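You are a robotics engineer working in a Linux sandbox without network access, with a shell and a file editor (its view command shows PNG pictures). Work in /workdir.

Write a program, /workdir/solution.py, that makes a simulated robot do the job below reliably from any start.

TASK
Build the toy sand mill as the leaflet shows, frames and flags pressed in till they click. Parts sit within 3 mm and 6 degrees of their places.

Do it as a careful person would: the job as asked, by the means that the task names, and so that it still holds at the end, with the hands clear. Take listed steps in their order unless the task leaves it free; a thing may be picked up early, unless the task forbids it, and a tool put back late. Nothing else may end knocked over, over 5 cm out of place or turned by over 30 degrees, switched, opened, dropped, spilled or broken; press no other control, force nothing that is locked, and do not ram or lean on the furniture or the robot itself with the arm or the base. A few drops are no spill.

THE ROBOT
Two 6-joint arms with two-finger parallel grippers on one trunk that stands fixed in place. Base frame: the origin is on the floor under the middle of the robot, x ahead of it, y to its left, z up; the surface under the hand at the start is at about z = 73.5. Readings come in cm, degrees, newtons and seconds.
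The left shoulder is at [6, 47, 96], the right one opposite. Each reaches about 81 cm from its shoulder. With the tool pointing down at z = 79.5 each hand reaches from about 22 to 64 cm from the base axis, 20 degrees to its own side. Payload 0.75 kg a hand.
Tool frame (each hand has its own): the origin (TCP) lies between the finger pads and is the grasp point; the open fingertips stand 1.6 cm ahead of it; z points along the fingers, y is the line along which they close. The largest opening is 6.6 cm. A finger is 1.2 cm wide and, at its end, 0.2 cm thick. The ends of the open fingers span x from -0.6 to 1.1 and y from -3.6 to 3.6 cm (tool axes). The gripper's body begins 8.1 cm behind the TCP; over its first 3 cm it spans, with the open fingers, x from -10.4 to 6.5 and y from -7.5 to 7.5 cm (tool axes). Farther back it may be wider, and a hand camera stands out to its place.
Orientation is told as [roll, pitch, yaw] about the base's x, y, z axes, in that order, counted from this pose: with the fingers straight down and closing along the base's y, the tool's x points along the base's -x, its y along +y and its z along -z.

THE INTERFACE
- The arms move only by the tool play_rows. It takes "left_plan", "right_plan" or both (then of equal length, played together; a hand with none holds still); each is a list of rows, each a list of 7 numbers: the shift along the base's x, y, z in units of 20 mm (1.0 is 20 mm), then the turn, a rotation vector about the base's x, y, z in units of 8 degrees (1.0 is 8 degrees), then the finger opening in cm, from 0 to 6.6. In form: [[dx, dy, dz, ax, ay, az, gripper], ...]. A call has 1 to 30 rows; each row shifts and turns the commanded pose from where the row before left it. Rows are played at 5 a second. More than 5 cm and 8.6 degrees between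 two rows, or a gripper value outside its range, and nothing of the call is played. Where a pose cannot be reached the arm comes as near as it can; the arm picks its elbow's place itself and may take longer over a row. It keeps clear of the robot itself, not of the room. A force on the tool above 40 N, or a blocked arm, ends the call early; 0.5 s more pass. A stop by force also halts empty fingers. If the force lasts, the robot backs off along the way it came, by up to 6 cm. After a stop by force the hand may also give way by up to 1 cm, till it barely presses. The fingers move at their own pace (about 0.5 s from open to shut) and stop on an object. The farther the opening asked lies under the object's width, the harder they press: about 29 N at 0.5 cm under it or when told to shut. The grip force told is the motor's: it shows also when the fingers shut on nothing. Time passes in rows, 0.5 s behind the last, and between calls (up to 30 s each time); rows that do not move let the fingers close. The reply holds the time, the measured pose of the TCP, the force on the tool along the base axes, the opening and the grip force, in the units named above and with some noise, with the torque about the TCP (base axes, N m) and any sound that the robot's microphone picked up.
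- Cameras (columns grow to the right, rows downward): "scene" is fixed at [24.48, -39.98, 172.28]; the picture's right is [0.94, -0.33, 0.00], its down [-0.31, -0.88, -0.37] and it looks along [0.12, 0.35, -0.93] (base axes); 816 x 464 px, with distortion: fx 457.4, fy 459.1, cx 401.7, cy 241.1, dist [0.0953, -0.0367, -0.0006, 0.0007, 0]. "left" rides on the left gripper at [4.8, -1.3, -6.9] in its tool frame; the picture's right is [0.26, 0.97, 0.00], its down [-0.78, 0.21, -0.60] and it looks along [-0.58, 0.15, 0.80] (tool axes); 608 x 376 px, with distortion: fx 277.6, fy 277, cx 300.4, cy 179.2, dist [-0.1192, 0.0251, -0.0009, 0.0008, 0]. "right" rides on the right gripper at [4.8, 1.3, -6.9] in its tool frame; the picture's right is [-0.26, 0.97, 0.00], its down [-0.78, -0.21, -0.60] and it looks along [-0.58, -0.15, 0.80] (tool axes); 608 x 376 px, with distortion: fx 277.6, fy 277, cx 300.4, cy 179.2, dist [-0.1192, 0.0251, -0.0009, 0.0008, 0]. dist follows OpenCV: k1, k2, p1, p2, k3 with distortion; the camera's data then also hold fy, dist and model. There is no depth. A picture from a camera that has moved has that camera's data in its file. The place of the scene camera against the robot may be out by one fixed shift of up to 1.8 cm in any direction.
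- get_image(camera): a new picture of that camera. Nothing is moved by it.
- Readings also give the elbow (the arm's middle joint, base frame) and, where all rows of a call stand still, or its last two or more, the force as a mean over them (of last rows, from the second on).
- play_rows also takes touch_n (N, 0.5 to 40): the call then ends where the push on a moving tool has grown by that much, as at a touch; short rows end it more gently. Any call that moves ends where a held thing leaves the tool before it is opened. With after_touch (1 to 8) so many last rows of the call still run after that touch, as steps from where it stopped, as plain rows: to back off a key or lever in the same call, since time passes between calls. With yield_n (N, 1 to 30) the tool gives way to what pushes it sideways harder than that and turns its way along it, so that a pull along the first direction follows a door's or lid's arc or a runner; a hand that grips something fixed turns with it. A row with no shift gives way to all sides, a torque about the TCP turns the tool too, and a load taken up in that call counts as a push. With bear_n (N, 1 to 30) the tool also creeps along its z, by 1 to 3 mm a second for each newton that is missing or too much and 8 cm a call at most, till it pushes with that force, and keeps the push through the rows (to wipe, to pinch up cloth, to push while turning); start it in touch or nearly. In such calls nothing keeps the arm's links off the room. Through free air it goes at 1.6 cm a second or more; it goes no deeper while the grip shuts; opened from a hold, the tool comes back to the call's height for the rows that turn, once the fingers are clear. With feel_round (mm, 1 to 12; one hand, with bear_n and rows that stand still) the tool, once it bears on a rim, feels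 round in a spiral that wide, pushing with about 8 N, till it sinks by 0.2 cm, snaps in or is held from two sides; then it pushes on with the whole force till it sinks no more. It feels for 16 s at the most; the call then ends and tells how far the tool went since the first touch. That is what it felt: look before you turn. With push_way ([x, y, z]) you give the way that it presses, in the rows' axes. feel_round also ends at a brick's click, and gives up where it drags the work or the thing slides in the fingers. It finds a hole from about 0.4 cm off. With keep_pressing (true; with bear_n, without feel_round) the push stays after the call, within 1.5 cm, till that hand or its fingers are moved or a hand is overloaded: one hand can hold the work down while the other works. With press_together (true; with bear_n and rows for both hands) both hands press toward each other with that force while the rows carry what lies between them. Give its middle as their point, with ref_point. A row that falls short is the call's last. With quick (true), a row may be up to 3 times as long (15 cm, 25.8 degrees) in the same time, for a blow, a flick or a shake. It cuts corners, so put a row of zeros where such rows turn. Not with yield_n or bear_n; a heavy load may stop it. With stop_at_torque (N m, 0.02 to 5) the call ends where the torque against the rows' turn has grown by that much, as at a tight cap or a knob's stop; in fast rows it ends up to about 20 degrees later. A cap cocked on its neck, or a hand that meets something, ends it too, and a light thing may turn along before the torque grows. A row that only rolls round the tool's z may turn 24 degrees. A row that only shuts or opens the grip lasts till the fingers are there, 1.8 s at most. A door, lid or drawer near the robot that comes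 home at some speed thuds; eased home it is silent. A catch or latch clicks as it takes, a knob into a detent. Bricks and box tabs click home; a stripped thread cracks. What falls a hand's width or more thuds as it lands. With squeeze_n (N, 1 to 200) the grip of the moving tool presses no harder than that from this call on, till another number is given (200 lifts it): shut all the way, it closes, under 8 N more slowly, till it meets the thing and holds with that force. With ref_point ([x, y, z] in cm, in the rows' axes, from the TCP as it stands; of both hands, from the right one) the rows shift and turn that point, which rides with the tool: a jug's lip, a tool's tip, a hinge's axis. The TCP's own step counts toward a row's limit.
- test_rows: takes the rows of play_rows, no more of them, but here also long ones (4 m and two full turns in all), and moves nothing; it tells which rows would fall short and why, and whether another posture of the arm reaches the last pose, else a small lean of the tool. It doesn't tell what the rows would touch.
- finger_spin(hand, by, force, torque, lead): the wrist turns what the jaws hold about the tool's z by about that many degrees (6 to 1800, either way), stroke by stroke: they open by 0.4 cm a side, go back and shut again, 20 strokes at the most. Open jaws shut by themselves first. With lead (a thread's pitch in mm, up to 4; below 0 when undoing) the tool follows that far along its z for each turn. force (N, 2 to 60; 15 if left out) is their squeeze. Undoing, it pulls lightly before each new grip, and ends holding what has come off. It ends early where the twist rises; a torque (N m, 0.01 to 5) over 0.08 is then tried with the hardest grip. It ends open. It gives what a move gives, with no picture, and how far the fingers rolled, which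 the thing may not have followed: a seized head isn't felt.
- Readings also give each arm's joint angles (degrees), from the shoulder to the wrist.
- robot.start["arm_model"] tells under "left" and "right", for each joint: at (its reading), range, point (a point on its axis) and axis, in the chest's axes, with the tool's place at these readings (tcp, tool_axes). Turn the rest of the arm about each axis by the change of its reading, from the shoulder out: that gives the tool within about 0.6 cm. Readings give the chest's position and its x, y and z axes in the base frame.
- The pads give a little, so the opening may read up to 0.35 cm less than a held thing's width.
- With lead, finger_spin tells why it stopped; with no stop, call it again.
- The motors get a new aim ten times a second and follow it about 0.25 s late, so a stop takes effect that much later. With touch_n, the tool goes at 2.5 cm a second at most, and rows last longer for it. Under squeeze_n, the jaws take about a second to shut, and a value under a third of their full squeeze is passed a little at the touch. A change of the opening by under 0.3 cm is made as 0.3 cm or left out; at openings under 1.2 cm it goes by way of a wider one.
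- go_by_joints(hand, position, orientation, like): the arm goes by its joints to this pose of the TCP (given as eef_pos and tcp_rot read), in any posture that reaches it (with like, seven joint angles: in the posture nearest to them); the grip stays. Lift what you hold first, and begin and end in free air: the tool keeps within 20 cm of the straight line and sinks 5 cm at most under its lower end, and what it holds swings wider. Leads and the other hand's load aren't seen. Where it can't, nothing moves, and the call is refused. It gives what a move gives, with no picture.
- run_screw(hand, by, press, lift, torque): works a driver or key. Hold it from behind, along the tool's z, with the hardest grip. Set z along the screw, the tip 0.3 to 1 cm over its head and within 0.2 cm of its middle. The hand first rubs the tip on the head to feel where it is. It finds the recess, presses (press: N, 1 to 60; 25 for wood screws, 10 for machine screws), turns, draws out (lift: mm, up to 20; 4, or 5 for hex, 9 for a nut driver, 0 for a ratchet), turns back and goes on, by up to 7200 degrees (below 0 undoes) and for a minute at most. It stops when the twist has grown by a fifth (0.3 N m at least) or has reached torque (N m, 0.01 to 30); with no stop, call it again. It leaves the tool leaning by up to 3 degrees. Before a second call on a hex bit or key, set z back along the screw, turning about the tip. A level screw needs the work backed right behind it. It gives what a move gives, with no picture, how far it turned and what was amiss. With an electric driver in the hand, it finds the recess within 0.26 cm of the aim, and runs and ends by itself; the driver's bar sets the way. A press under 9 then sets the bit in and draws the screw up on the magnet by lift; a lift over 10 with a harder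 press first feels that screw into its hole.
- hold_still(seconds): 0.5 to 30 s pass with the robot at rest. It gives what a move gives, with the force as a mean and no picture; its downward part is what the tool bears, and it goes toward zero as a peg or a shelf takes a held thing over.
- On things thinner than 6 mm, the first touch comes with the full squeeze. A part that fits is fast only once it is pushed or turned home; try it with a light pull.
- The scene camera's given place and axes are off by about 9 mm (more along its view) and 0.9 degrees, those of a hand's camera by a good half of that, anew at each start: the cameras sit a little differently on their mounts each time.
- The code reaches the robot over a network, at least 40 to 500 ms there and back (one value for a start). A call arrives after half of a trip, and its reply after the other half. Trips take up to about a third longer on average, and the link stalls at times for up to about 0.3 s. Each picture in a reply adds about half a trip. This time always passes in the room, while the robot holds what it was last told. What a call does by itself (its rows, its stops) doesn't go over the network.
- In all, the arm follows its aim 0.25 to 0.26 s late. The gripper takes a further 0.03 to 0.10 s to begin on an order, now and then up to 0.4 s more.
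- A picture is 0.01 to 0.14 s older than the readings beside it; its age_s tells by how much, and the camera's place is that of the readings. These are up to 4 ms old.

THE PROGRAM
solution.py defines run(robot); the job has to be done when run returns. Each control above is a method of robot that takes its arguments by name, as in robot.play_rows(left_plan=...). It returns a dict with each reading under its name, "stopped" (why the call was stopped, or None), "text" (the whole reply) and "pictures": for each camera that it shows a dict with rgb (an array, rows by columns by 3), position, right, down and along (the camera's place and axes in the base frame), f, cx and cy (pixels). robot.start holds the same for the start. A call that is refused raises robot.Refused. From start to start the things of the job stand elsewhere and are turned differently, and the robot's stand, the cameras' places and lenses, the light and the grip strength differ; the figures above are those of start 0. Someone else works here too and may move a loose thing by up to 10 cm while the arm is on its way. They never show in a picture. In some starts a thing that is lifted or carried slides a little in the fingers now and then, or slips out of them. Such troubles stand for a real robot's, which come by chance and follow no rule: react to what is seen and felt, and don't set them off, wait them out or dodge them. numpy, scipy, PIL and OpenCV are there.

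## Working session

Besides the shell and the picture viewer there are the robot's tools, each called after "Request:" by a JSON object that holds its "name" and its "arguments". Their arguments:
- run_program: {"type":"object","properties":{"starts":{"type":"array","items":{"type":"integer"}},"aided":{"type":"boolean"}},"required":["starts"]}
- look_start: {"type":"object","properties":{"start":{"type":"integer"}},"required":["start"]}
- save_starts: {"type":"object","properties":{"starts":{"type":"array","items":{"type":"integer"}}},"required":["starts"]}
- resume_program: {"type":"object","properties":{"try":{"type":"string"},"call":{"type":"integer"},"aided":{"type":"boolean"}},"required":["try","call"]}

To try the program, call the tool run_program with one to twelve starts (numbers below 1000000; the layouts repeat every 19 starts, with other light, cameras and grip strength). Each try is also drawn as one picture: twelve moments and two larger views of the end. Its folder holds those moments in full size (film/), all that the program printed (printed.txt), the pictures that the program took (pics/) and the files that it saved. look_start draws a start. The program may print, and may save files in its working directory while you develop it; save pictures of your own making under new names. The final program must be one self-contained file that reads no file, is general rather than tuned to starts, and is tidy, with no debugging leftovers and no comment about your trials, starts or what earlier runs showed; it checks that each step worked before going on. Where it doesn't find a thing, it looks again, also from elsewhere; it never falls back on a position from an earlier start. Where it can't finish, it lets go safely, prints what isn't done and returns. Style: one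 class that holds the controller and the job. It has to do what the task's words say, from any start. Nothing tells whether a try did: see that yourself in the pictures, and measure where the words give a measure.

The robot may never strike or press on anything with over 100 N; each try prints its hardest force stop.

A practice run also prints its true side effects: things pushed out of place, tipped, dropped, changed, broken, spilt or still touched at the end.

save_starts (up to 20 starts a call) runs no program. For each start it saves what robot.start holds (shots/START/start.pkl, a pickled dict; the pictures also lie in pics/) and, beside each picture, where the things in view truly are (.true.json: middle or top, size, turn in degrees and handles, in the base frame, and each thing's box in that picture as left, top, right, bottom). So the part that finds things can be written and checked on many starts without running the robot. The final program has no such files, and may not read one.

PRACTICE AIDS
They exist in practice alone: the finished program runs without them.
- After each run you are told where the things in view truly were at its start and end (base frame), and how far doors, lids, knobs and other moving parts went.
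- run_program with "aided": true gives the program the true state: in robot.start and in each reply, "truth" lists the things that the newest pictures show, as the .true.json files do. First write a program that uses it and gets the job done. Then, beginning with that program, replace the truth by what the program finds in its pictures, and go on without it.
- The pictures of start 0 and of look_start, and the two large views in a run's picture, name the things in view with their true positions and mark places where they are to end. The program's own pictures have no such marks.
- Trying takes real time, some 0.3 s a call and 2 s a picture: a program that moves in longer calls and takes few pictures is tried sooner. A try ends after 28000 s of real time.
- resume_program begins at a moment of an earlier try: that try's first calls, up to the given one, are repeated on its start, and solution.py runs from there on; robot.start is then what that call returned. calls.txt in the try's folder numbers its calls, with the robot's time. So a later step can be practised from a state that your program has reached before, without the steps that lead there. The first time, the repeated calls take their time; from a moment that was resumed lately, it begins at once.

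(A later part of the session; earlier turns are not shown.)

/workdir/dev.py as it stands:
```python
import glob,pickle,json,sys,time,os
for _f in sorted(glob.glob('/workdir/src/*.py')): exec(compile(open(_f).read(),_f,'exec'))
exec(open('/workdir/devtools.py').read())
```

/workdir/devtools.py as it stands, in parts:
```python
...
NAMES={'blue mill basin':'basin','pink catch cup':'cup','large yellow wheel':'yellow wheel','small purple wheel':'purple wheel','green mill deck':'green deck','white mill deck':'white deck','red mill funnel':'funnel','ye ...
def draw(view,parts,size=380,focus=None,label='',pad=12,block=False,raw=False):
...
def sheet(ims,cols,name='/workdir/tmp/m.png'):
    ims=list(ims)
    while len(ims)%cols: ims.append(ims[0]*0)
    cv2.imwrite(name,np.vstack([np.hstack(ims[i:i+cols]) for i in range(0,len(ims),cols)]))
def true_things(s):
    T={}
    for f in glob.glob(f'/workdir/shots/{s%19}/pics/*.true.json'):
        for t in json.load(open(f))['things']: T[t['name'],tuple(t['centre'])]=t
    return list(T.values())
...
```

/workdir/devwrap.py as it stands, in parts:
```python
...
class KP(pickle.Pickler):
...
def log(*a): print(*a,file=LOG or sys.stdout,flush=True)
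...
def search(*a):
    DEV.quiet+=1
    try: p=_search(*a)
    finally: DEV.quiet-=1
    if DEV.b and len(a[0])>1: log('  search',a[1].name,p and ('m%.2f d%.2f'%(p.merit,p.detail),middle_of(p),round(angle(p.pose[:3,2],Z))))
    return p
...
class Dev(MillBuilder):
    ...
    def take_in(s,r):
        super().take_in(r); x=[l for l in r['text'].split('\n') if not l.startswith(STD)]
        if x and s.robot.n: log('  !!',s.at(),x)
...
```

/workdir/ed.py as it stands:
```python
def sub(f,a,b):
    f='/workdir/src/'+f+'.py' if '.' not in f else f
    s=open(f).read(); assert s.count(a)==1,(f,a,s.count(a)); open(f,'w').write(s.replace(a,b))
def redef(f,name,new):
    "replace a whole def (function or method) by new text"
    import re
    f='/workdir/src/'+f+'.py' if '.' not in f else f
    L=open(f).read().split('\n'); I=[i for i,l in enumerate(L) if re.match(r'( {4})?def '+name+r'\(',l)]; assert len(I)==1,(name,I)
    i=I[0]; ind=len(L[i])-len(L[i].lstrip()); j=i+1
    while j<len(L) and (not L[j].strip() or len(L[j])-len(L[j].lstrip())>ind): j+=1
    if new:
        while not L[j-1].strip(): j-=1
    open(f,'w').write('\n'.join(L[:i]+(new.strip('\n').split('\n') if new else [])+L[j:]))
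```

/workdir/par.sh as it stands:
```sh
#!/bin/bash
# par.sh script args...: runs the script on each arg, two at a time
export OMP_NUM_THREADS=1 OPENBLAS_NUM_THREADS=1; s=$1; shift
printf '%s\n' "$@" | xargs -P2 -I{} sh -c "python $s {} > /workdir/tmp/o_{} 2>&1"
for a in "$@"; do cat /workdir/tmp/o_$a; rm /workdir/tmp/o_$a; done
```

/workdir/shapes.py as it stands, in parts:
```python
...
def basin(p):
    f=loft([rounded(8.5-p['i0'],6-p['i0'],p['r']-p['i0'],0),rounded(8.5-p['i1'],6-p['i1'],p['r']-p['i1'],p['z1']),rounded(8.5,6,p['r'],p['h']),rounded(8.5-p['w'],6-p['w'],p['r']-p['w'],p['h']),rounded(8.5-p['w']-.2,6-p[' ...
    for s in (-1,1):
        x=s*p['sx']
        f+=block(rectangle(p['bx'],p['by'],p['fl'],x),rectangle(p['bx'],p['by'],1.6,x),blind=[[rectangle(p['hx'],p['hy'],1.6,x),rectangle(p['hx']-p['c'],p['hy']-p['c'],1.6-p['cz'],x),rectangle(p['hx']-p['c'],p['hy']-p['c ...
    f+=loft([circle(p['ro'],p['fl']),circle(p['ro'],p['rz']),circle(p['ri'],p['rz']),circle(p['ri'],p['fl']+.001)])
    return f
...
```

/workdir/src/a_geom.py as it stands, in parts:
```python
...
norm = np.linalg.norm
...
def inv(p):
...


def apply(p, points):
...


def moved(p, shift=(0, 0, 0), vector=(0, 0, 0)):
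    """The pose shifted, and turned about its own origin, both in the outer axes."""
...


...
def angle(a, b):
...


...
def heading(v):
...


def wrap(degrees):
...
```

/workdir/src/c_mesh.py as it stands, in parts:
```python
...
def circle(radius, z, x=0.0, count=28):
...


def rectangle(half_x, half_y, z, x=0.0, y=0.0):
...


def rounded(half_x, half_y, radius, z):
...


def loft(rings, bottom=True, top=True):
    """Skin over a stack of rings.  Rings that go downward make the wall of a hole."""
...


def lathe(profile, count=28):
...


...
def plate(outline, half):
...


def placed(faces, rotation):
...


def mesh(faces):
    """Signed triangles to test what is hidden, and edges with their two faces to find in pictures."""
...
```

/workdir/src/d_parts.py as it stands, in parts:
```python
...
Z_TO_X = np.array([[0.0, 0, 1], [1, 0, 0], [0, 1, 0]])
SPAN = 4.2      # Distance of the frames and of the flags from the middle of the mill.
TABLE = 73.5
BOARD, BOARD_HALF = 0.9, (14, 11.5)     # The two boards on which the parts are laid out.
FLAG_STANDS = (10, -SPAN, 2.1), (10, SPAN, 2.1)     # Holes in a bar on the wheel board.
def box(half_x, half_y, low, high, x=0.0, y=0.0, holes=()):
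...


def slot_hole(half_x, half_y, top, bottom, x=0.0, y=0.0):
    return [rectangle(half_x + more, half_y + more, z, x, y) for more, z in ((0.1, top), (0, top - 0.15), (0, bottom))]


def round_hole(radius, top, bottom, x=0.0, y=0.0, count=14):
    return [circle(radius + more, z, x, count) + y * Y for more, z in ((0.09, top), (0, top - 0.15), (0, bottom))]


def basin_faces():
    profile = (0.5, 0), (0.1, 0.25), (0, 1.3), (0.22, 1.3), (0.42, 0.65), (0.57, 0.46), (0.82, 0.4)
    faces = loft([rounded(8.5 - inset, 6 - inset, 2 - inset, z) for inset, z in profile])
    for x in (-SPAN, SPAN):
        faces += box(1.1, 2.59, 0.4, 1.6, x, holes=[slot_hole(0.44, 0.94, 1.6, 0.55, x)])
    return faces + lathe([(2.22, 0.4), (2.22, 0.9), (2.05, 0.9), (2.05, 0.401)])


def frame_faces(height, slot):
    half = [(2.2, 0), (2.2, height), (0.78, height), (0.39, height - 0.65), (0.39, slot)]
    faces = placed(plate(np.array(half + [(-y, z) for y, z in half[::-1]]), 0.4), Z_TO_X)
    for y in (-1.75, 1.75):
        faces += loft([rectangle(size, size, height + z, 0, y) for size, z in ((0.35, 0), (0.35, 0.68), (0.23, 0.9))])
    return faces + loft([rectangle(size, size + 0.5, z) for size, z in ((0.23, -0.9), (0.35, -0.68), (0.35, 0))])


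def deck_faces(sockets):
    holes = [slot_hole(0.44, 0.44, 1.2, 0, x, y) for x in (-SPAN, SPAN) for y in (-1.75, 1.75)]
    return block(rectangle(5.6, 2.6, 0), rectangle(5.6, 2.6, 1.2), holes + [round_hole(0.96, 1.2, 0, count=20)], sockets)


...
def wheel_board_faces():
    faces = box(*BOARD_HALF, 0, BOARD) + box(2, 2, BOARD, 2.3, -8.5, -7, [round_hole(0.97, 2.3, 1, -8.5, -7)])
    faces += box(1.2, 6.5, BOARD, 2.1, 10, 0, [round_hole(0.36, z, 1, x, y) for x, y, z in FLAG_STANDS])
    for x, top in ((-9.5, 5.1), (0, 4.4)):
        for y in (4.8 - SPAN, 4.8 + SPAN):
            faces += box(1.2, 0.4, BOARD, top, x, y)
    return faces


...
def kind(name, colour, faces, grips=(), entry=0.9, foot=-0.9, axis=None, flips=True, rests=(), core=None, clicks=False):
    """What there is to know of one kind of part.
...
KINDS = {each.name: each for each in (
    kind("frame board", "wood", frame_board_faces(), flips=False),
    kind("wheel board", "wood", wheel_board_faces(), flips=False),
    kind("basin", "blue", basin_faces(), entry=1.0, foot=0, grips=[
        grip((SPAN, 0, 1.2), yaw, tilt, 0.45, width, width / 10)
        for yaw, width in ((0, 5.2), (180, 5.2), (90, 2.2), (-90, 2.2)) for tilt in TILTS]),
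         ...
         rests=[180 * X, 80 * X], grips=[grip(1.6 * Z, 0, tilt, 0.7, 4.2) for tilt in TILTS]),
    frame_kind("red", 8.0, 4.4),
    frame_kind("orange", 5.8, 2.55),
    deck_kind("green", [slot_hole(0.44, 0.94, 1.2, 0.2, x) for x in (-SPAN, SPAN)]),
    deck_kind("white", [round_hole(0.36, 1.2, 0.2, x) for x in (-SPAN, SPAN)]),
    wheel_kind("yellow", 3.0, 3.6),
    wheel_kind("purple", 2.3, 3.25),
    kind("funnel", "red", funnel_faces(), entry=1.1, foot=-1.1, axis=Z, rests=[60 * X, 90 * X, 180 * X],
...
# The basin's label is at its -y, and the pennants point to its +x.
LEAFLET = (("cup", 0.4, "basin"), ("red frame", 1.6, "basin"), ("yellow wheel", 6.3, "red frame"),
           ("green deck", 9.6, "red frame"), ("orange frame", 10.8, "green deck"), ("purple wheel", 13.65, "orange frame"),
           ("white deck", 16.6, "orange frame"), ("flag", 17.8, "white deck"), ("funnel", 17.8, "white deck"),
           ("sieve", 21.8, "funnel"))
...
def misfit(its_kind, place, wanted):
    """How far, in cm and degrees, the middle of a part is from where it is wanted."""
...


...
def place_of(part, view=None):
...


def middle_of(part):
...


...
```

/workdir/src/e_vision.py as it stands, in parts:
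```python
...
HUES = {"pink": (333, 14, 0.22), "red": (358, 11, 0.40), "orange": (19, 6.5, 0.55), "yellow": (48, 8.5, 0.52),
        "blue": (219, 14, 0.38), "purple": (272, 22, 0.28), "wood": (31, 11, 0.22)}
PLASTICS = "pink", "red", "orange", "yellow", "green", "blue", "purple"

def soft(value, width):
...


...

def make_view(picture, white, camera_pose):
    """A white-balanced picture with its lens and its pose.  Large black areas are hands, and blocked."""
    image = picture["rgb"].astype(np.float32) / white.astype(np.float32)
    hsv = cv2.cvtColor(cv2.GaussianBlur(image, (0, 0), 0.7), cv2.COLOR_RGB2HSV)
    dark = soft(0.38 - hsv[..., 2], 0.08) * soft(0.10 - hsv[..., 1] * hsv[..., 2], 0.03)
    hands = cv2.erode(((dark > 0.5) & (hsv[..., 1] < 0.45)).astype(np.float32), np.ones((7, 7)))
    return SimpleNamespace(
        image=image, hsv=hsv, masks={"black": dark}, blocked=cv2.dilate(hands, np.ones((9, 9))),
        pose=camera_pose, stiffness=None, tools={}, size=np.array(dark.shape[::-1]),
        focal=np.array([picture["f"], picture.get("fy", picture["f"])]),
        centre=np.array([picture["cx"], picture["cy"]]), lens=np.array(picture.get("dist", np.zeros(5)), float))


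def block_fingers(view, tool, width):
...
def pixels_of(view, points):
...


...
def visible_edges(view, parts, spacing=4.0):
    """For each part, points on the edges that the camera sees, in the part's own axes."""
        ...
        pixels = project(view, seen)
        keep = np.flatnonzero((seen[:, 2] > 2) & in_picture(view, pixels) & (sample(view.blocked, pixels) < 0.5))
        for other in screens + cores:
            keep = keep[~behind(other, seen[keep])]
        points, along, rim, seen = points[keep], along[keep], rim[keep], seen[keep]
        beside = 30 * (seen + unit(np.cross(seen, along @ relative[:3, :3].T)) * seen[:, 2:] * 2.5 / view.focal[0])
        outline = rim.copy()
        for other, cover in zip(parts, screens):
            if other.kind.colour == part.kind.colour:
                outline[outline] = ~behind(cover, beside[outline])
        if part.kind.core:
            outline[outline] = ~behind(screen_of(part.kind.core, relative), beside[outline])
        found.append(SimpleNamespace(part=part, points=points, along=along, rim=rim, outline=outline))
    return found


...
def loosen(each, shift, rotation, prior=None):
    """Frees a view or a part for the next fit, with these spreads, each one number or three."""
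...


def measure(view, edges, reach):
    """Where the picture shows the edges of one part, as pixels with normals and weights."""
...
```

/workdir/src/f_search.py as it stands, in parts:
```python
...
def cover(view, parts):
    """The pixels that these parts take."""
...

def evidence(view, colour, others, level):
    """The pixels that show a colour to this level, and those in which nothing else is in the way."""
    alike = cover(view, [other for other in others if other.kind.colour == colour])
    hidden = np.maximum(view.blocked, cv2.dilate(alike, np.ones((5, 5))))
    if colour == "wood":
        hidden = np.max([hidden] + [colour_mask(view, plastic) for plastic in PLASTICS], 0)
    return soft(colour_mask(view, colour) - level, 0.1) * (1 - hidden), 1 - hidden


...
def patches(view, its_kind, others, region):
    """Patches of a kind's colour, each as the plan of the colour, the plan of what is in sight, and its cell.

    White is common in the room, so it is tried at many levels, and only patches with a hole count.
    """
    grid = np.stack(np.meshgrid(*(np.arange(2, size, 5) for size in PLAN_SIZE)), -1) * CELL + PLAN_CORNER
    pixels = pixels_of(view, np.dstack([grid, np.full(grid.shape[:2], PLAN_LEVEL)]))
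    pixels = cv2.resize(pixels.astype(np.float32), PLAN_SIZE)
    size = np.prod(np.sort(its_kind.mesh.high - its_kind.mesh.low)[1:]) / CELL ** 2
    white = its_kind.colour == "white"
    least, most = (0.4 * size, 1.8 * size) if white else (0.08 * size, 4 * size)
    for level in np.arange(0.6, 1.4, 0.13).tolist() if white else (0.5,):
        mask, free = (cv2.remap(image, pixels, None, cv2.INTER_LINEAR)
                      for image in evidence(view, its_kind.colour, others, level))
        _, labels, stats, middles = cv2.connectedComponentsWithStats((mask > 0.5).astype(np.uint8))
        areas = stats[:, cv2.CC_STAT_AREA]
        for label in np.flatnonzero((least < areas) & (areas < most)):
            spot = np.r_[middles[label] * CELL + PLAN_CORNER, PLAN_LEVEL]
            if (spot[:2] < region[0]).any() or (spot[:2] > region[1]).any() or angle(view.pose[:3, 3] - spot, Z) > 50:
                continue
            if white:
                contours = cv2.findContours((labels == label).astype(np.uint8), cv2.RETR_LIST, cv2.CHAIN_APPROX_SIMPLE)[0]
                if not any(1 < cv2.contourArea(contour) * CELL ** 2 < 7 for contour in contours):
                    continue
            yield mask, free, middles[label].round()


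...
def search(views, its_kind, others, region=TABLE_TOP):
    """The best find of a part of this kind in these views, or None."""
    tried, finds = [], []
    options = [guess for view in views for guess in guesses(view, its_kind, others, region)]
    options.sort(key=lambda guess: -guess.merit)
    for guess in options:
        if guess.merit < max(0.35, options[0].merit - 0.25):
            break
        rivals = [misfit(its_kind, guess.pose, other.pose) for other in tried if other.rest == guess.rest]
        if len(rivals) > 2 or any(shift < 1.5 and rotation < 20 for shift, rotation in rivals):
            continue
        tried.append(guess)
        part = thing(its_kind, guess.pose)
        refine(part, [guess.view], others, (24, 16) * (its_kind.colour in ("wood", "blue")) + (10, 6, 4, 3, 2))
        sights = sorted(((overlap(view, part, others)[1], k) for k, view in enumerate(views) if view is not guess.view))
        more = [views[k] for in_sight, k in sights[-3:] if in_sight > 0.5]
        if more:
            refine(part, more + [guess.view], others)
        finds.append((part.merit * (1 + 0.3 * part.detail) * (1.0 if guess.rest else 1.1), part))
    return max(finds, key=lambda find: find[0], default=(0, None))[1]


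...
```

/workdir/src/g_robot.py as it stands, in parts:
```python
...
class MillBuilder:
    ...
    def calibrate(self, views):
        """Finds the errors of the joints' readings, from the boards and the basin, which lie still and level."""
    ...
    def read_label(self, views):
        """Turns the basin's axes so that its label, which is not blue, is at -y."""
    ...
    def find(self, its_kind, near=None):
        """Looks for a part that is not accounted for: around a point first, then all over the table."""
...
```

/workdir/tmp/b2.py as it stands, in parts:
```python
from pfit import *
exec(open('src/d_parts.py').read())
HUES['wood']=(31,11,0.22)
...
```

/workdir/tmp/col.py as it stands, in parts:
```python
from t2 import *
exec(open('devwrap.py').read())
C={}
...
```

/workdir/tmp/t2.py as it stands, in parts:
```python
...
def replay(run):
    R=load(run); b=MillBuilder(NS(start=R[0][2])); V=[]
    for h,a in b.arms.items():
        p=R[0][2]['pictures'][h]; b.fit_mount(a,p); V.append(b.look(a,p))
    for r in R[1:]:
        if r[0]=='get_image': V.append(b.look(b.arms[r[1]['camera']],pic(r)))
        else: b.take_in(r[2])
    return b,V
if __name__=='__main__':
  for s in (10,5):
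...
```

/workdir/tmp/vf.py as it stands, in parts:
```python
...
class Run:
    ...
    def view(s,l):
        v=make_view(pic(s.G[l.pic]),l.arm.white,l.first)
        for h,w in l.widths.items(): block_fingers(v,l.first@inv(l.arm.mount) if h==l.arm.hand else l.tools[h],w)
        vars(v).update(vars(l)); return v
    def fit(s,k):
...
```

```bash
cd /workdir && python - <<'E'
from ed import *
sub('e_vision','''PLASTICS =''','''# The same for glossy faces, which take on some of the colour of what they mirror.
GLEAMS = {"pink": (330, 45, 0.2), "red": (346, 24, 0.3), "orange": (26, 16, 0.62), "yellow": (55, 13, 0.42),
          "purple": (282, 38, 0.2)}
PLASTICS =''')
redef('e_vision','colour_mask','''
def hue_mask(view, middle, tolerance, least):
    hue, saturation, value = cv2.split(view.hsv)
    return (soft(tolerance - np.abs(wrap(hue - middle)), 3) * soft(saturation - least, 0.12)
            * soft(saturation * value - 0.08, 0.04))


def colour_mask(view, colour, pure=False):
    """How much each pixel looks like this colour, from 0 to 1.  That of white goes with the brightness."""
    if (colour, pure) not in view.masks:
        _, saturation, value = cv2.split(view.hsv)
        if colour == "black":
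            mask = soft(0.38 - value, 0.08) * soft(0.10 - saturation * value, 0.03)
        elif colour == "white":
            mask = soft(0.22 - saturation, 0.1) * np.maximum(value - 0.3, 0) / 0.6
        elif colour == "green":
            red, green, blue = cv2.split(cv2.GaussianBlur(view.image, (0, 0), 0.7) + 0.02)
            mask = (soft(0.76 - (red + blue) / 2 / green, 0.2) * soft(green / red - 0.97, 0.1)
                    * soft(green / blue - 1.15, 0.1))
        else:
            mask = hue_mask(view, *HUES[colour])
            if colour in GLEAMS and not pure:
                mask = np.maximum(mask, hue_mask(view, *GLEAMS[colour]))
        view.masks[colour, pure] = mask.astype(np.float32)
    return view.masks[colour, pure]
''')
redef('e_vision','make_view','''
def make_view(picture, white, camera_pose):
    """A white-balanced picture with its lens and its pose.  Large black areas are hands, and blocked."""
    image = picture["rgb"].astype(np.float32) / white.astype(np.float32)
    view = SimpleNamespace(
        image=image, hsv=cv2.cvtColor(cv2.GaussianBlur(image, (0, 0), 0.7), cv2.COLOR_RGB2HSV), masks={},
        pose=camera_pose, stiffness=None, tools={}, size=np.array(image.shape[1::-1]),
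        focal=np.array([picture["f"], picture.get("fy", picture["f"])]),
        centre=np.array([picture["cx"], picture["cy"]]), lens=np.array(picture.get("dist", np.zeros(5)), float))
    black = (colour_mask(view, "black") > 0.5) & (view.hsv[..., 1] < 0.45)
    view.blocked = cv2.dilate(cv2.erode(black.astype(np.float32), np.ones((7, 7))), np.ones((9, 9)))
    return view
''')
redef('f_search','evidence','''
def evidence(view, colour, others, level, pure=False):
    """The pixels that show a colour to this level, and those in which nothing else is in the way."""
    in_the_way = [other for other in others if other.kind.colour not in ("wood", "blue")]
    hidden = np.maximum(view.blocked, cv2.dilate(cover(view, in_the_way), np.ones((5, 5))))
    if colour == "wood":
        hidden = np.max([hidden] + [colour_mask(view, plastic, True) for plastic in PLASTICS], 0)
    mask = soft(colour_mask(view, colour, pure) - level, 0.1)
    alike = cover(view, [other for other in others if other.kind.colour in ALIKE.get(colour, (colour,))])
    mask *= 1 - np.maximum(view.blocked, cv2.dilate(alike, np.ones((5, 5))))
    return mask, np.maximum(1 - hidden, mask)
''')
sub('e_vision','PLASTICS =','''ALIKE = {"pink": ("pink", "red"), "red": ("pink", "red")}
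PLASTICS =''')
sub('e_vision','if other.kind.colour == part.kind.colour:','if other.kind.colour in ALIKE.get(part.kind.colour, (part.kind.colour,)):')
E
cat > tmp/dim.py <<'E'
from vf import *
def dims(name,faces,p0,items,sig=0.15,reaches=(4,3,2,2,1.5),show=8,size=400):
    "items: (run, fit number); fits the parameters of the kind's mesh"
    keys=list(p0); p=np.array([p0[k] for k in keys],float); p00=p.copy(); K=KINDS[name]; D=[]; runs={}
    K.mesh=mesh(faces(**p0))
    for run,k in items:
        if run not in runs: runs[run]=Run(run)
        V,P,A=runs[run].fit(k); fit(V,P,*A)
        for part in P:
            if part.kind is K and part.score>.4: D.append((V,P,part))
    for reach in reaches:
        K.mesh=m=mesh(faces(**dict(zip(keys,p)))); M=[mesh(faces(**dict(zip(keys,p+.01*e)))) for e in np.eye(len(p))]
        H=np.eye(len(p))/sig**2; g=(p00-p)/sig**2
        for V,P,part in D:
            loosen(part,.3,3); [loosen(v,.1,.2) for v in V[:-1]]; fit(V,P,(reach,),2.0)
            for v in V:
                e=[e for e in visible_edges(v,P,2.0) if e.part is part][0]; x=measure(v,e,reach)
                if not x: continue
                run_=m.end-m.start; t=np.clip(((x.points[:,None]-m.start)*run_).sum(2)/((run_**2).sum(1)+1e-12),0,1); i=norm(m.start+t[...,None]*run_-x.points[:,None],axis=2).argmin(1); t=t[np.arange(len(i)),i][:,None]
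                T=place_of(part,v); f=lambda mm,T:(pixels_of(v,apply(T,mm.start[i]*(1-t)+mm.end[i]*t))*x.normals).sum(1); f0=f(m,T)
                J=np.array([(f(mm,T)-f0)/.01 for mm in M]).T; B=np.array([(f(m,moved(T,*(.01*d).reshape(2,3)))-f0)/.01 for d in np.eye(6)]).T
                w=x.weight/(1+(x.error/(reach*.6))**2)**2; S=np.linalg.inv(B.T@(w[:,None]*B)+np.diag(1/np.r_[[.05]*3,[.5]*3]**2)); C=J.T@(w[:,None]*B)
                H+=J.T@(w[:,None]*J)-C@S@C.T; g+=J.T@(w*x.error)-C@S@B.T@(w*x.error)
        p=p+np.linalg.solve(H,g)
    K.mesh=mesh(faces(**dict(zip(keys,p))))
    print(name,' '.join('%s=%.2f(%.2f)'%x for x in zip(keys,p,np.sqrt(np.diag(np.linalg.inv(H))))),np.array([d[2].score for d in D]))
    sheet([draw(v,P,size,[part]) for V,P,part in D for v in V][:show],4)
def having(run,name):
    return [(run,int(l.split()[0][4:])) for l in open(glob.glob(f'/workdir/runs/{run}')[0]+'/log.txt') if l.startswith('  fit#') and l.split(' ',3)[3].startswith(name)]
E
cat > tmp/d1.py <<'E'
from dim import *
def F(slot,sw,cw,ch,th,py,ps,pt,pc,tx,ty,tc,ts,height=8.0):
    half = [(2.2, 0), (2.2, height), (cw, height), (sw, height - ch), (sw, slot)]
    faces = placed(plate(np.array(half + [(-y, z) for y, z in half[::-1]]), th), Z_TO_X)
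    for y in (-py, py):
        faces += loft([rectangle(size, size, height + z, 0, y) for size, z in ((ps, 0), (ps, pc), (pt, 0.9))])
    return faces + loft([rectangle(tx-i, ty-i, z) for i, z in ((ts, -0.9), (0, -tc), (0, 0))])
dims('red frame',F,dict(slot=4.05,sw=.39,cw=.78,ch=.65,th=.4,py=1.75,ps=.35,pt=.23,pc=.68,tx=.35,ty=.85,tc=.68,ts=.12),[('010_start10',13),('010_start0',13),('010_start0',12),('010_start0',19)]+[('010_start0',k) for k in (10,11,14,16,17,18)]+[('010_start10',k) for k in (10,11)])
E
python tmp/d1.py
```

```text
red frame slot=3.88(0.01) sw=0.38(0.00) cw=0.78(0.00) ch=0.61(0.01) th=0.38(0.00) py=1.77(0.00) ps=0.34(0.00) pt=0.22(0.00) pc=0.69(0.01) tx=0.40(0.01) ty=0.90(0.01) tc=0.77(0.02) ts=0.14(0.05) [0.85 0.88 0.91 0.91 0.93 0.69 0.89 0.88 0.8  0.82 0.91 0.92 0.75 0.82]
```

View /workdir/tmp/m.png

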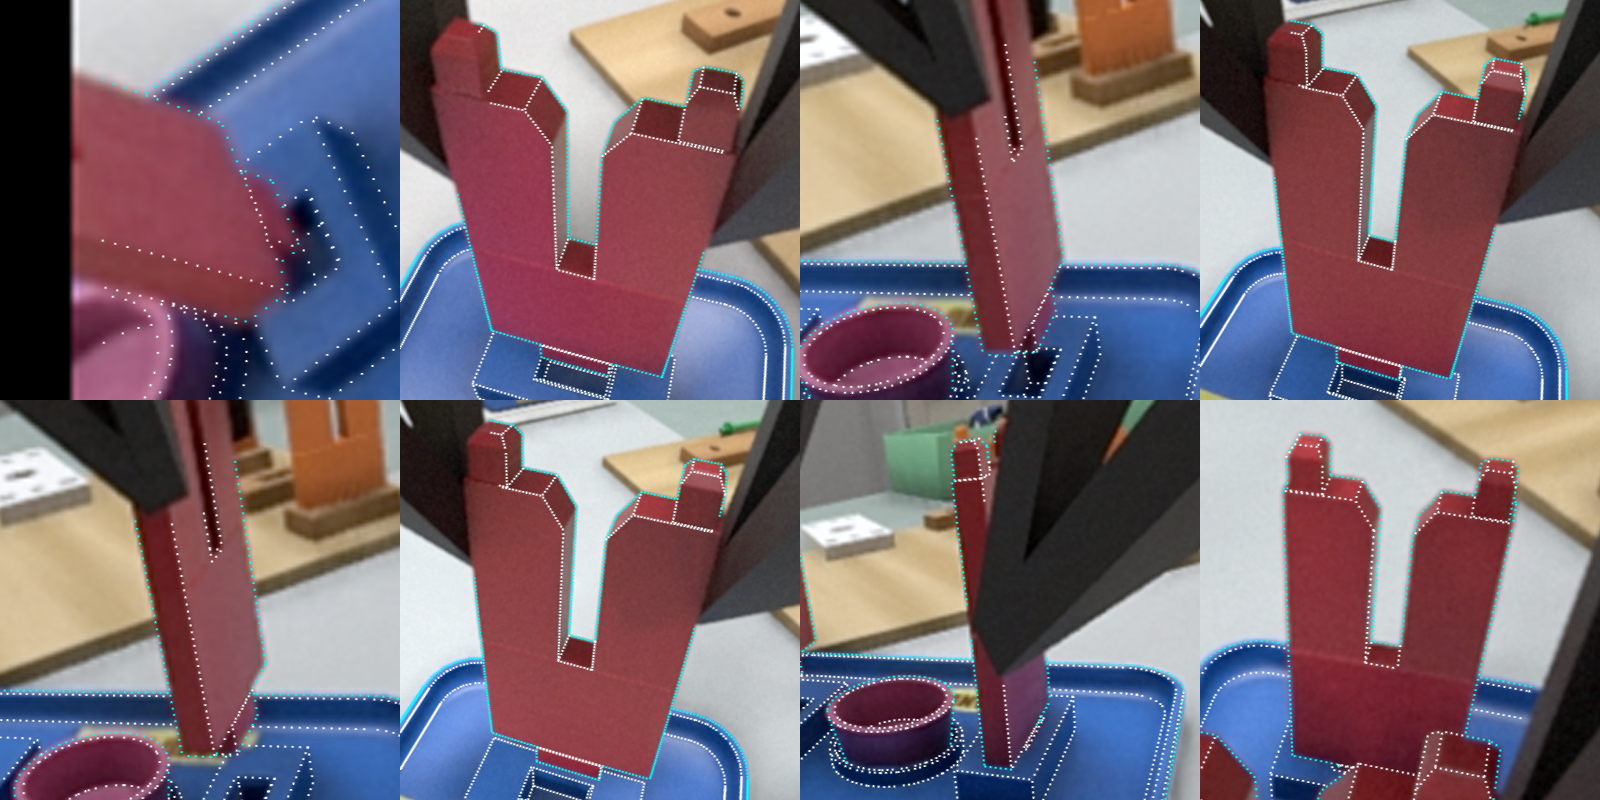

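```bash
cd /workdir && python - <<'E'
from ed import *
redef('d_parts','frame_faces','''
def frame_faces(height, slot):
    half = [(2.2, 0), (2.2, height), (0.78, height), (0.38, height - 0.6), (0.38, slot)]
    faces = placed(plate(np.array(half + [(-y, z) for y, z in half[::-1]]), 0.395), Z_TO_X)
    for y in (-PEG, PEG):
        faces += loft([rectangle(size, size, height + z, 0, y) for size, z in ((0.35, 0), (0.35, 0.7), (0.22, 0.9))])
    return faces + loft([rectangle(size, size + 0.5, z) for size, z in ((0.26, -0.9), (0.39, -0.73), (0.39, 0))])
''')
sub('d_parts','TABLE = 73.5\n','PEG = 1.76      # Distance of a frame\'s pegs from its middle.\nTABLE = 73.5\n')
sub('d_parts','for y in (-1.75, 1.75)]','for y in (-PEG, PEG)]')
sub('d_parts','"red", 8.0, 4.4','"red", 8.0, 3.9'); sub('d_parts','"orange", 5.8, 2.55','"orange", 5.8, 2.5')
sub('d_parts','"yellow", 3.0, 3.6','"yellow", 3.0, 4.1'); sub('d_parts','2.3, 3.25','2.3, 3.3')
sub('d_parts','"yellow wheel", 6.3','"yellow wheel", 5.8'); sub('d_parts','13.65','13.6')
E
cat > tmp/d2.py <<'E'
from dim import *
def F(bx,by,sx,sy,ch,ro,ri,rh,fl):
    profile = (0.5, 0), (0.1, 0.25), (0, 1.3), (0.22, 1.3), (0.42, 0.65), (0.57, 0.46), (0.82, 0.4)
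    faces = loft([rounded(8.5 - inset, 6 - inset, 2 - inset, z) for inset, z in profile])
    for x in (-SPAN, SPAN):
        faces += box(bx, by, fl, 1.6, x, holes=[[rectangle(sx-m,sy-m,z,x) for m,z in ((0,1.6),(ch,1.45),(ch,.55))]])
    return faces + lathe([(ro, fl), (ro, rh), (ri, rh), (ri, fl+.001)])
dims('basin',F,dict(bx=1.1,by=2.59,sx=.54,sy=1.04,ch=.1,ro=2.22,ri=2.05,rh=.9,fl=.4),[(r,k) for k in (1,2,13) for r in ('010_start10','010_start0')]+[('010_start4',1),('010_start0',14)],size=800,show=4)
im=cv2.imread('tmp/m.png'); cv2.imwrite('tmp/m.png',np.hstack([im[:,800:1600],im[:,2400:]]))
E
python tmp/d2.py
```

```text
basin bx=1.10(0.00) by=2.58(0.00) sx=0.53(0.00) sy=1.05(0.00) ch=0.05(0.01) ro=2.15(0.00) ri=2.14(0.00) rh=0.89(0.00) fl=0.42(0.01) [1.   0.99 0.98 1.   0.98 0.99 1.   0.98]
```

View /workdir/tmp/m.png

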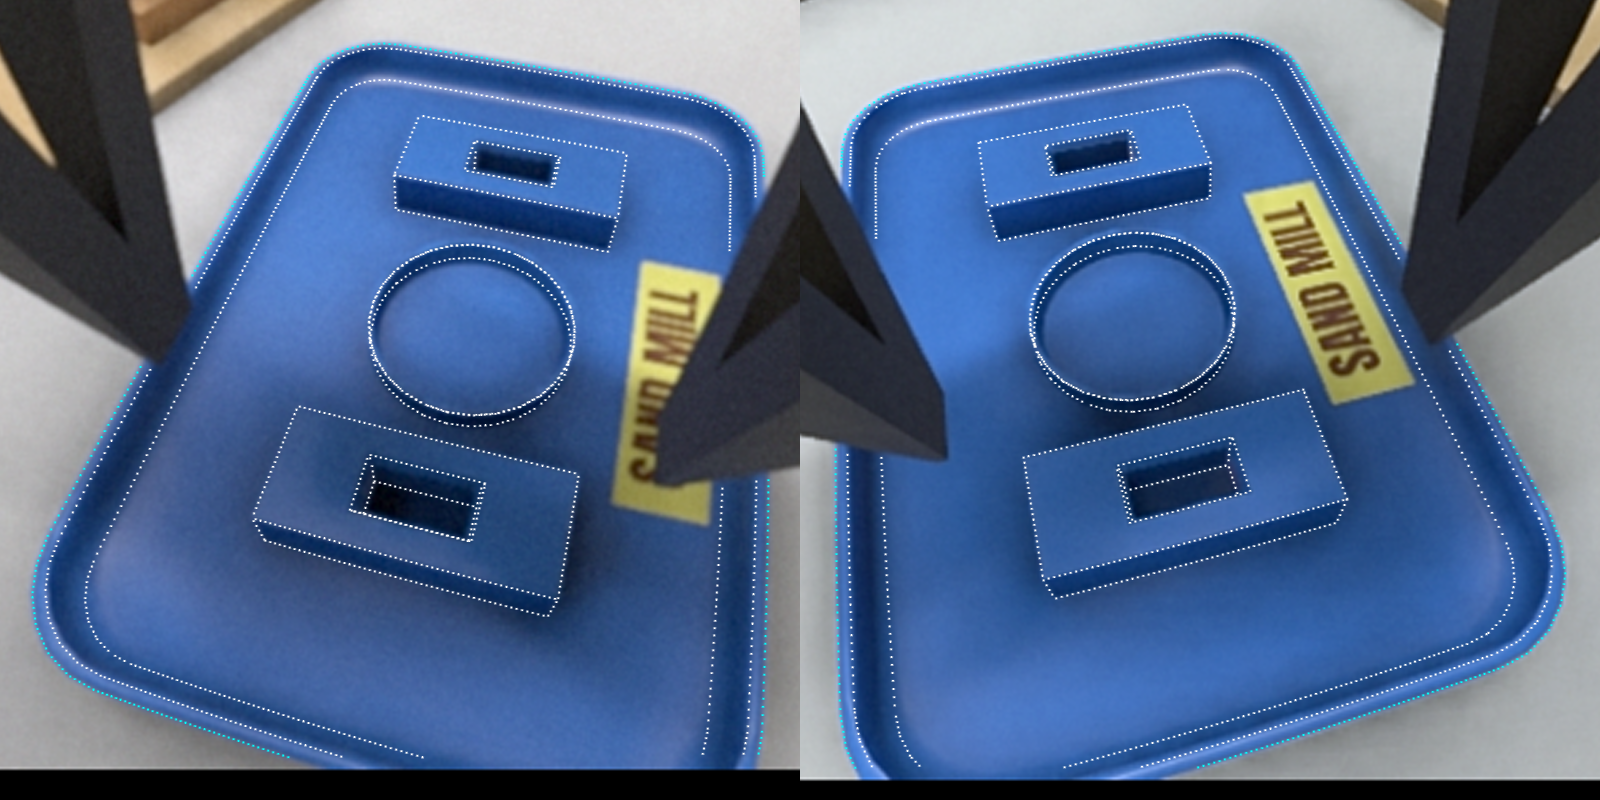

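```bash
cd /workdir && python - <<'E'
from ed import *
redef('d_parts','slot_hole','''
def slot_hole(half_x, half_y, top, bottom, x=0.0, y=0.0):
    return [rectangle(half_x, half_y, z, x, y) for z in (top, bottom)]
''')
redef('d_parts','round_hole','''
def round_hole(radius, top, bottom, x=0.0, y=0.0, count=14):
    return [circle(radius, z, x, count) + y * Y for z in (top, bottom)]
''')
s=open('src/d_parts.py').read()
s=s.replace('slot_hole(0.44, 0.94,','slot_hole(0.53, 1.04,').replace('slot_hole(0.44, 0.44,','slot_hole(0.53, 0.53,').replace('round_hole(0.96,','round_hole(1.05,').replace('round_hole(0.97,','round_hole(1.05,').replace('round_hole(0.36,','round_hole(0.44,')
s=s.replace('[(2.22, 0.4), (2.22, 0.9), (2.05, 0.9), (2.05, 0.401)]','[(2.19, 0.4), (2.19, 0.9), (2.1, 0.9), (2.1, 0.401)]')
open('src/d_parts.py','w').write(s)
sub('f_search','evidence(view, its_kind.colour, others, level))','evidence(view, its_kind.colour, others, level, True))')
sub('f_search','''        finds.append((part.merit * (1 + 0.3 * part.detail) * (1.0 if guess.rest else 1.1), part))
    return max(finds, key=lambda find: find[0], default=(0, None))[1]
''','''        finds.append(part)
    DBG[:] = finds
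    return max(finds, key=likelihood, default=None)


DBG = []


def likelihood(find):
    """For choosing between finds: inner edges count, and so do lying low and standing upright."""
    bottom = apply(find.pose, find.kind.mesh.corners)[:, 2].min() - TABLE
    afloat = np.clip(max(bottom - 2.0, -0.4 - bottom), 0, 1.5)
    return find.merit * (1 + 0.7 * find.detail / max(find.score, 0.3)) * (1 + 0.1 * (find.pose[2, 2] > 0.9) - 0.2 * afloat)
''')
sub('tmp/t2.py',"        else: b.take_in(r[2])\n","        else: b.take_in(r[2])\n        if len(V)==14: break\n")
E
cat > tmp/t6.py <<'E'
from t2 import *
exec(open('devwrap.py').read())
run=sys.argv[1]; b,V=replay(run); b.calibrate(V); b.read_label(V); T=true_things(int(run.split('start')[1])); print(run,len(V),'basin yaw',heading(b.basin.pose[:,0]))
def truth(p): return min((t for t in T if NAMES[t['name']]==p.kind.name),key=lambda t:norm(middle_of(p)-t['centre']),default=dict(centre=[0,0,0],tilt=0))
off=np.mean([middle_of(p)-truth(p)['centre'] for p in b.things],0)
for n,_,_ in LEAFLET:
    for k in range(1+KINDS[n].clicks):
        p=search(V[2:],KINDS[n],b.things); b.things.append(p); t=truth(p); e=middle_of(p)-t['centre']-off; tl=angle(p.pose[:3,2],Z)
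        riv=max([(round(float(likelihood(f)),2),round(float(f.merit),2),round(angle(f.pose[:3,2],Z))) for f in DBG if misfit(p.kind,f.pose,p.pose)[1]>25 and not(p.kind.clicks and k==0 and misfit(p.kind,f.pose,p.pose)[0]>3)],default=(0,))
        if norm(e)>.6 or (abs(tl-t['tilt'])>8 and 'wheel' not in n) or riv[0]>.7*likelihood(p) or p.merit<.5: print('  %-12s'%n,e,'tilt %.0f/%.0f m%.2f d%.2f L%.2f'%(tl,t['tilt'],p.merit,p.detail,likelihood(p)),riv)
KP(open(f'tmp/s_{run}.pkl','wb')).dump({k:v for k,v in vars(b).items() if k!='robot'})
E
./par.sh tmp/t6.py 009_start{5,9,14,15} 010_start{0,4,10} 009_start4
```

```text
009_start5 14 basin yaw -77.2010356877492
  cup          [ 0.18 -0.14 -0.56] tilt 2/0 m0.65 d0.99 L1.40 (0.65, 0.54, 170)
  red frame    [ 0.14  0.23 -0.3 ] tilt 0/0 m0.46 d0.30 L0.66 (0.1, 0.11, 82)
  green deck   [ 0.08 -0.05 -0.05] tilt 1/0 m0.86 d0.65 L1.40 (1.16, 0.86, 179)
  white deck   [ 0.12 -0.03 -0.14] tilt 2/0 m0.52 d0.55 L0.87 (0.77, 0.54, 177)
  funnel       [-0.08  0.05 -0.08] tilt 2/0 m0.87 d0.58 L1.37 (0.99, 0.81, 46)
009_start9 14 basin yaw 150.35290039272556
  red frame    [-0.1  -0.05 -0.06] tilt 0/0 m0.40 d0.42 L0.65 (0.11, 0.15, 97)
  green deck   [-0.31 -0.08  0.06] tilt 2/0 m0.78 d0.67 L1.31 (1.06, 0.77, 178)
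  white deck   [-0.11  0.08  0.05] tilt 4/5 m0.56 d0.59 L0.93 (0.78, 0.57, 176)
  flag         [-0.82  0.58  1.07] tilt 76/73 m0.44 d0.12 L0.49 (0.46, 0.42, 75)
009_start14 14 basin yaw 157.74613631974236
  green deck   [-0.04  0.06 -0.01] tilt 1/0 m0.83 d0.72 L1.41 (1.13, 0.83, 179)
  white deck   [-0.04  0.11  0.03] tilt 2/0 m0.65 d0.50 L1.00 (0.86, 0.66, 178)
009_start15 14 basin yaw 115.95849672727866
  green deck   [-0.12 -0.06  0.  ] tilt 0/0 m0.76 d0.68 L1.31 (1.06, 0.76, 179)
  white deck   [-0.1   0.15 -0.01] tilt 2/0 m0.62 d0.55 L0.98 (0.84, 0.62, 178)
010_start0 14 basin yaw -15.78291454989892
  cup          [ 0.03 -0.45 -1.41] tilt 6/0 m0.71 d0.64 L1.14 (0.76, 0.63, 165)
  red frame    [-0.11  0.03 -0.15] tilt 0/0 m0.47 d0.27 L0.66 (0,)
  red frame    [-0.11  0.03 -0.22] tilt 0/0 m0.45 d0.24 L0.62 (0.1, 0.13, 3)
  green deck   [-0.23 -0.22 -0.05] tilt 1/0 m0.81 d0.65 L1.35 (1.08, 0.81, 179)
  white deck   [-0.29  0.05  0.09] tilt 3/0 m0.65 d0.40 L0.95 (0.84, 0.65, 178)
010_start4 14 basin yaw 63.43199959529222
  cup          [-0.01  0.   -0.66] tilt 5/0 m0.60 d0.83 L1.24 (0.75, 0.62, 160)
  red frame    [-0.11  0.36 -0.17] tilt 0/0 m0.50 d0.37 L0.75 (0.08, 0.09, 11)
  green deck   [-0.32 -0.   -0.05] tilt 1/0 m0.77 d0.69 L1.32 (1.05, 0.77, 179)
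  white deck   [-0.38  0.29  0.07] tilt 5/6 m0.56 d0.55 L0.92 (0.78, 0.55, 175)
  funnel       [ 0.04 -0.07 -0.21] tilt 3/0 m0.47 d0.67 L1.01 (0.66, 0.65, 33)
010_start10 14 basin yaw 18.830804176771952
  cup          [ 0.31  0.11 -0.68] tilt 4/0 m0.63 d0.86 L1.28 (0.97, 0.7, 27)
  red frame    [ 0.28 -0.04 -0.03] tilt 0/0 m0.38 d0.26 L0.55 (0.1, 0.11, 69)
  green deck   [0.4 0.1 0. ] tilt 7/7 m0.77 d0.78 L1.41 (1.15, 0.78, 173)
  white deck   [ 0.39 -0.02  0.1 ] tilt 1/0 m0.45 d0.58 L0.81 (0.71, 0.46, 178)
  funnel       [-0.42 -0.15 -0.49] tilt 1/0 m0.66 d0.53 L1.10 (0.7, 0.58, 28)
009_start4 14 basin yaw 63.607327048277156
  red frame    [-0.14  0.05 -0.09] tilt 0/0 m0.45 d0.45 L0.74 (0.1, 0.15, 7)
  green deck   [-0.33 -0.03  0.14] tilt 1/0 m0.82 d0.69 L1.38 (1.1, 0.82, 179)
  white deck   [-0.43  0.03  0.04] tilt 6/6 m0.62 d0.59 L1.00 (0.86, 0.62, 174)
  funnel       [ 0.52 -0.06 -0.3 ] tilt 3/0 m0.45 d0.68 L0.98 (0.57, 0.46, 31)
```

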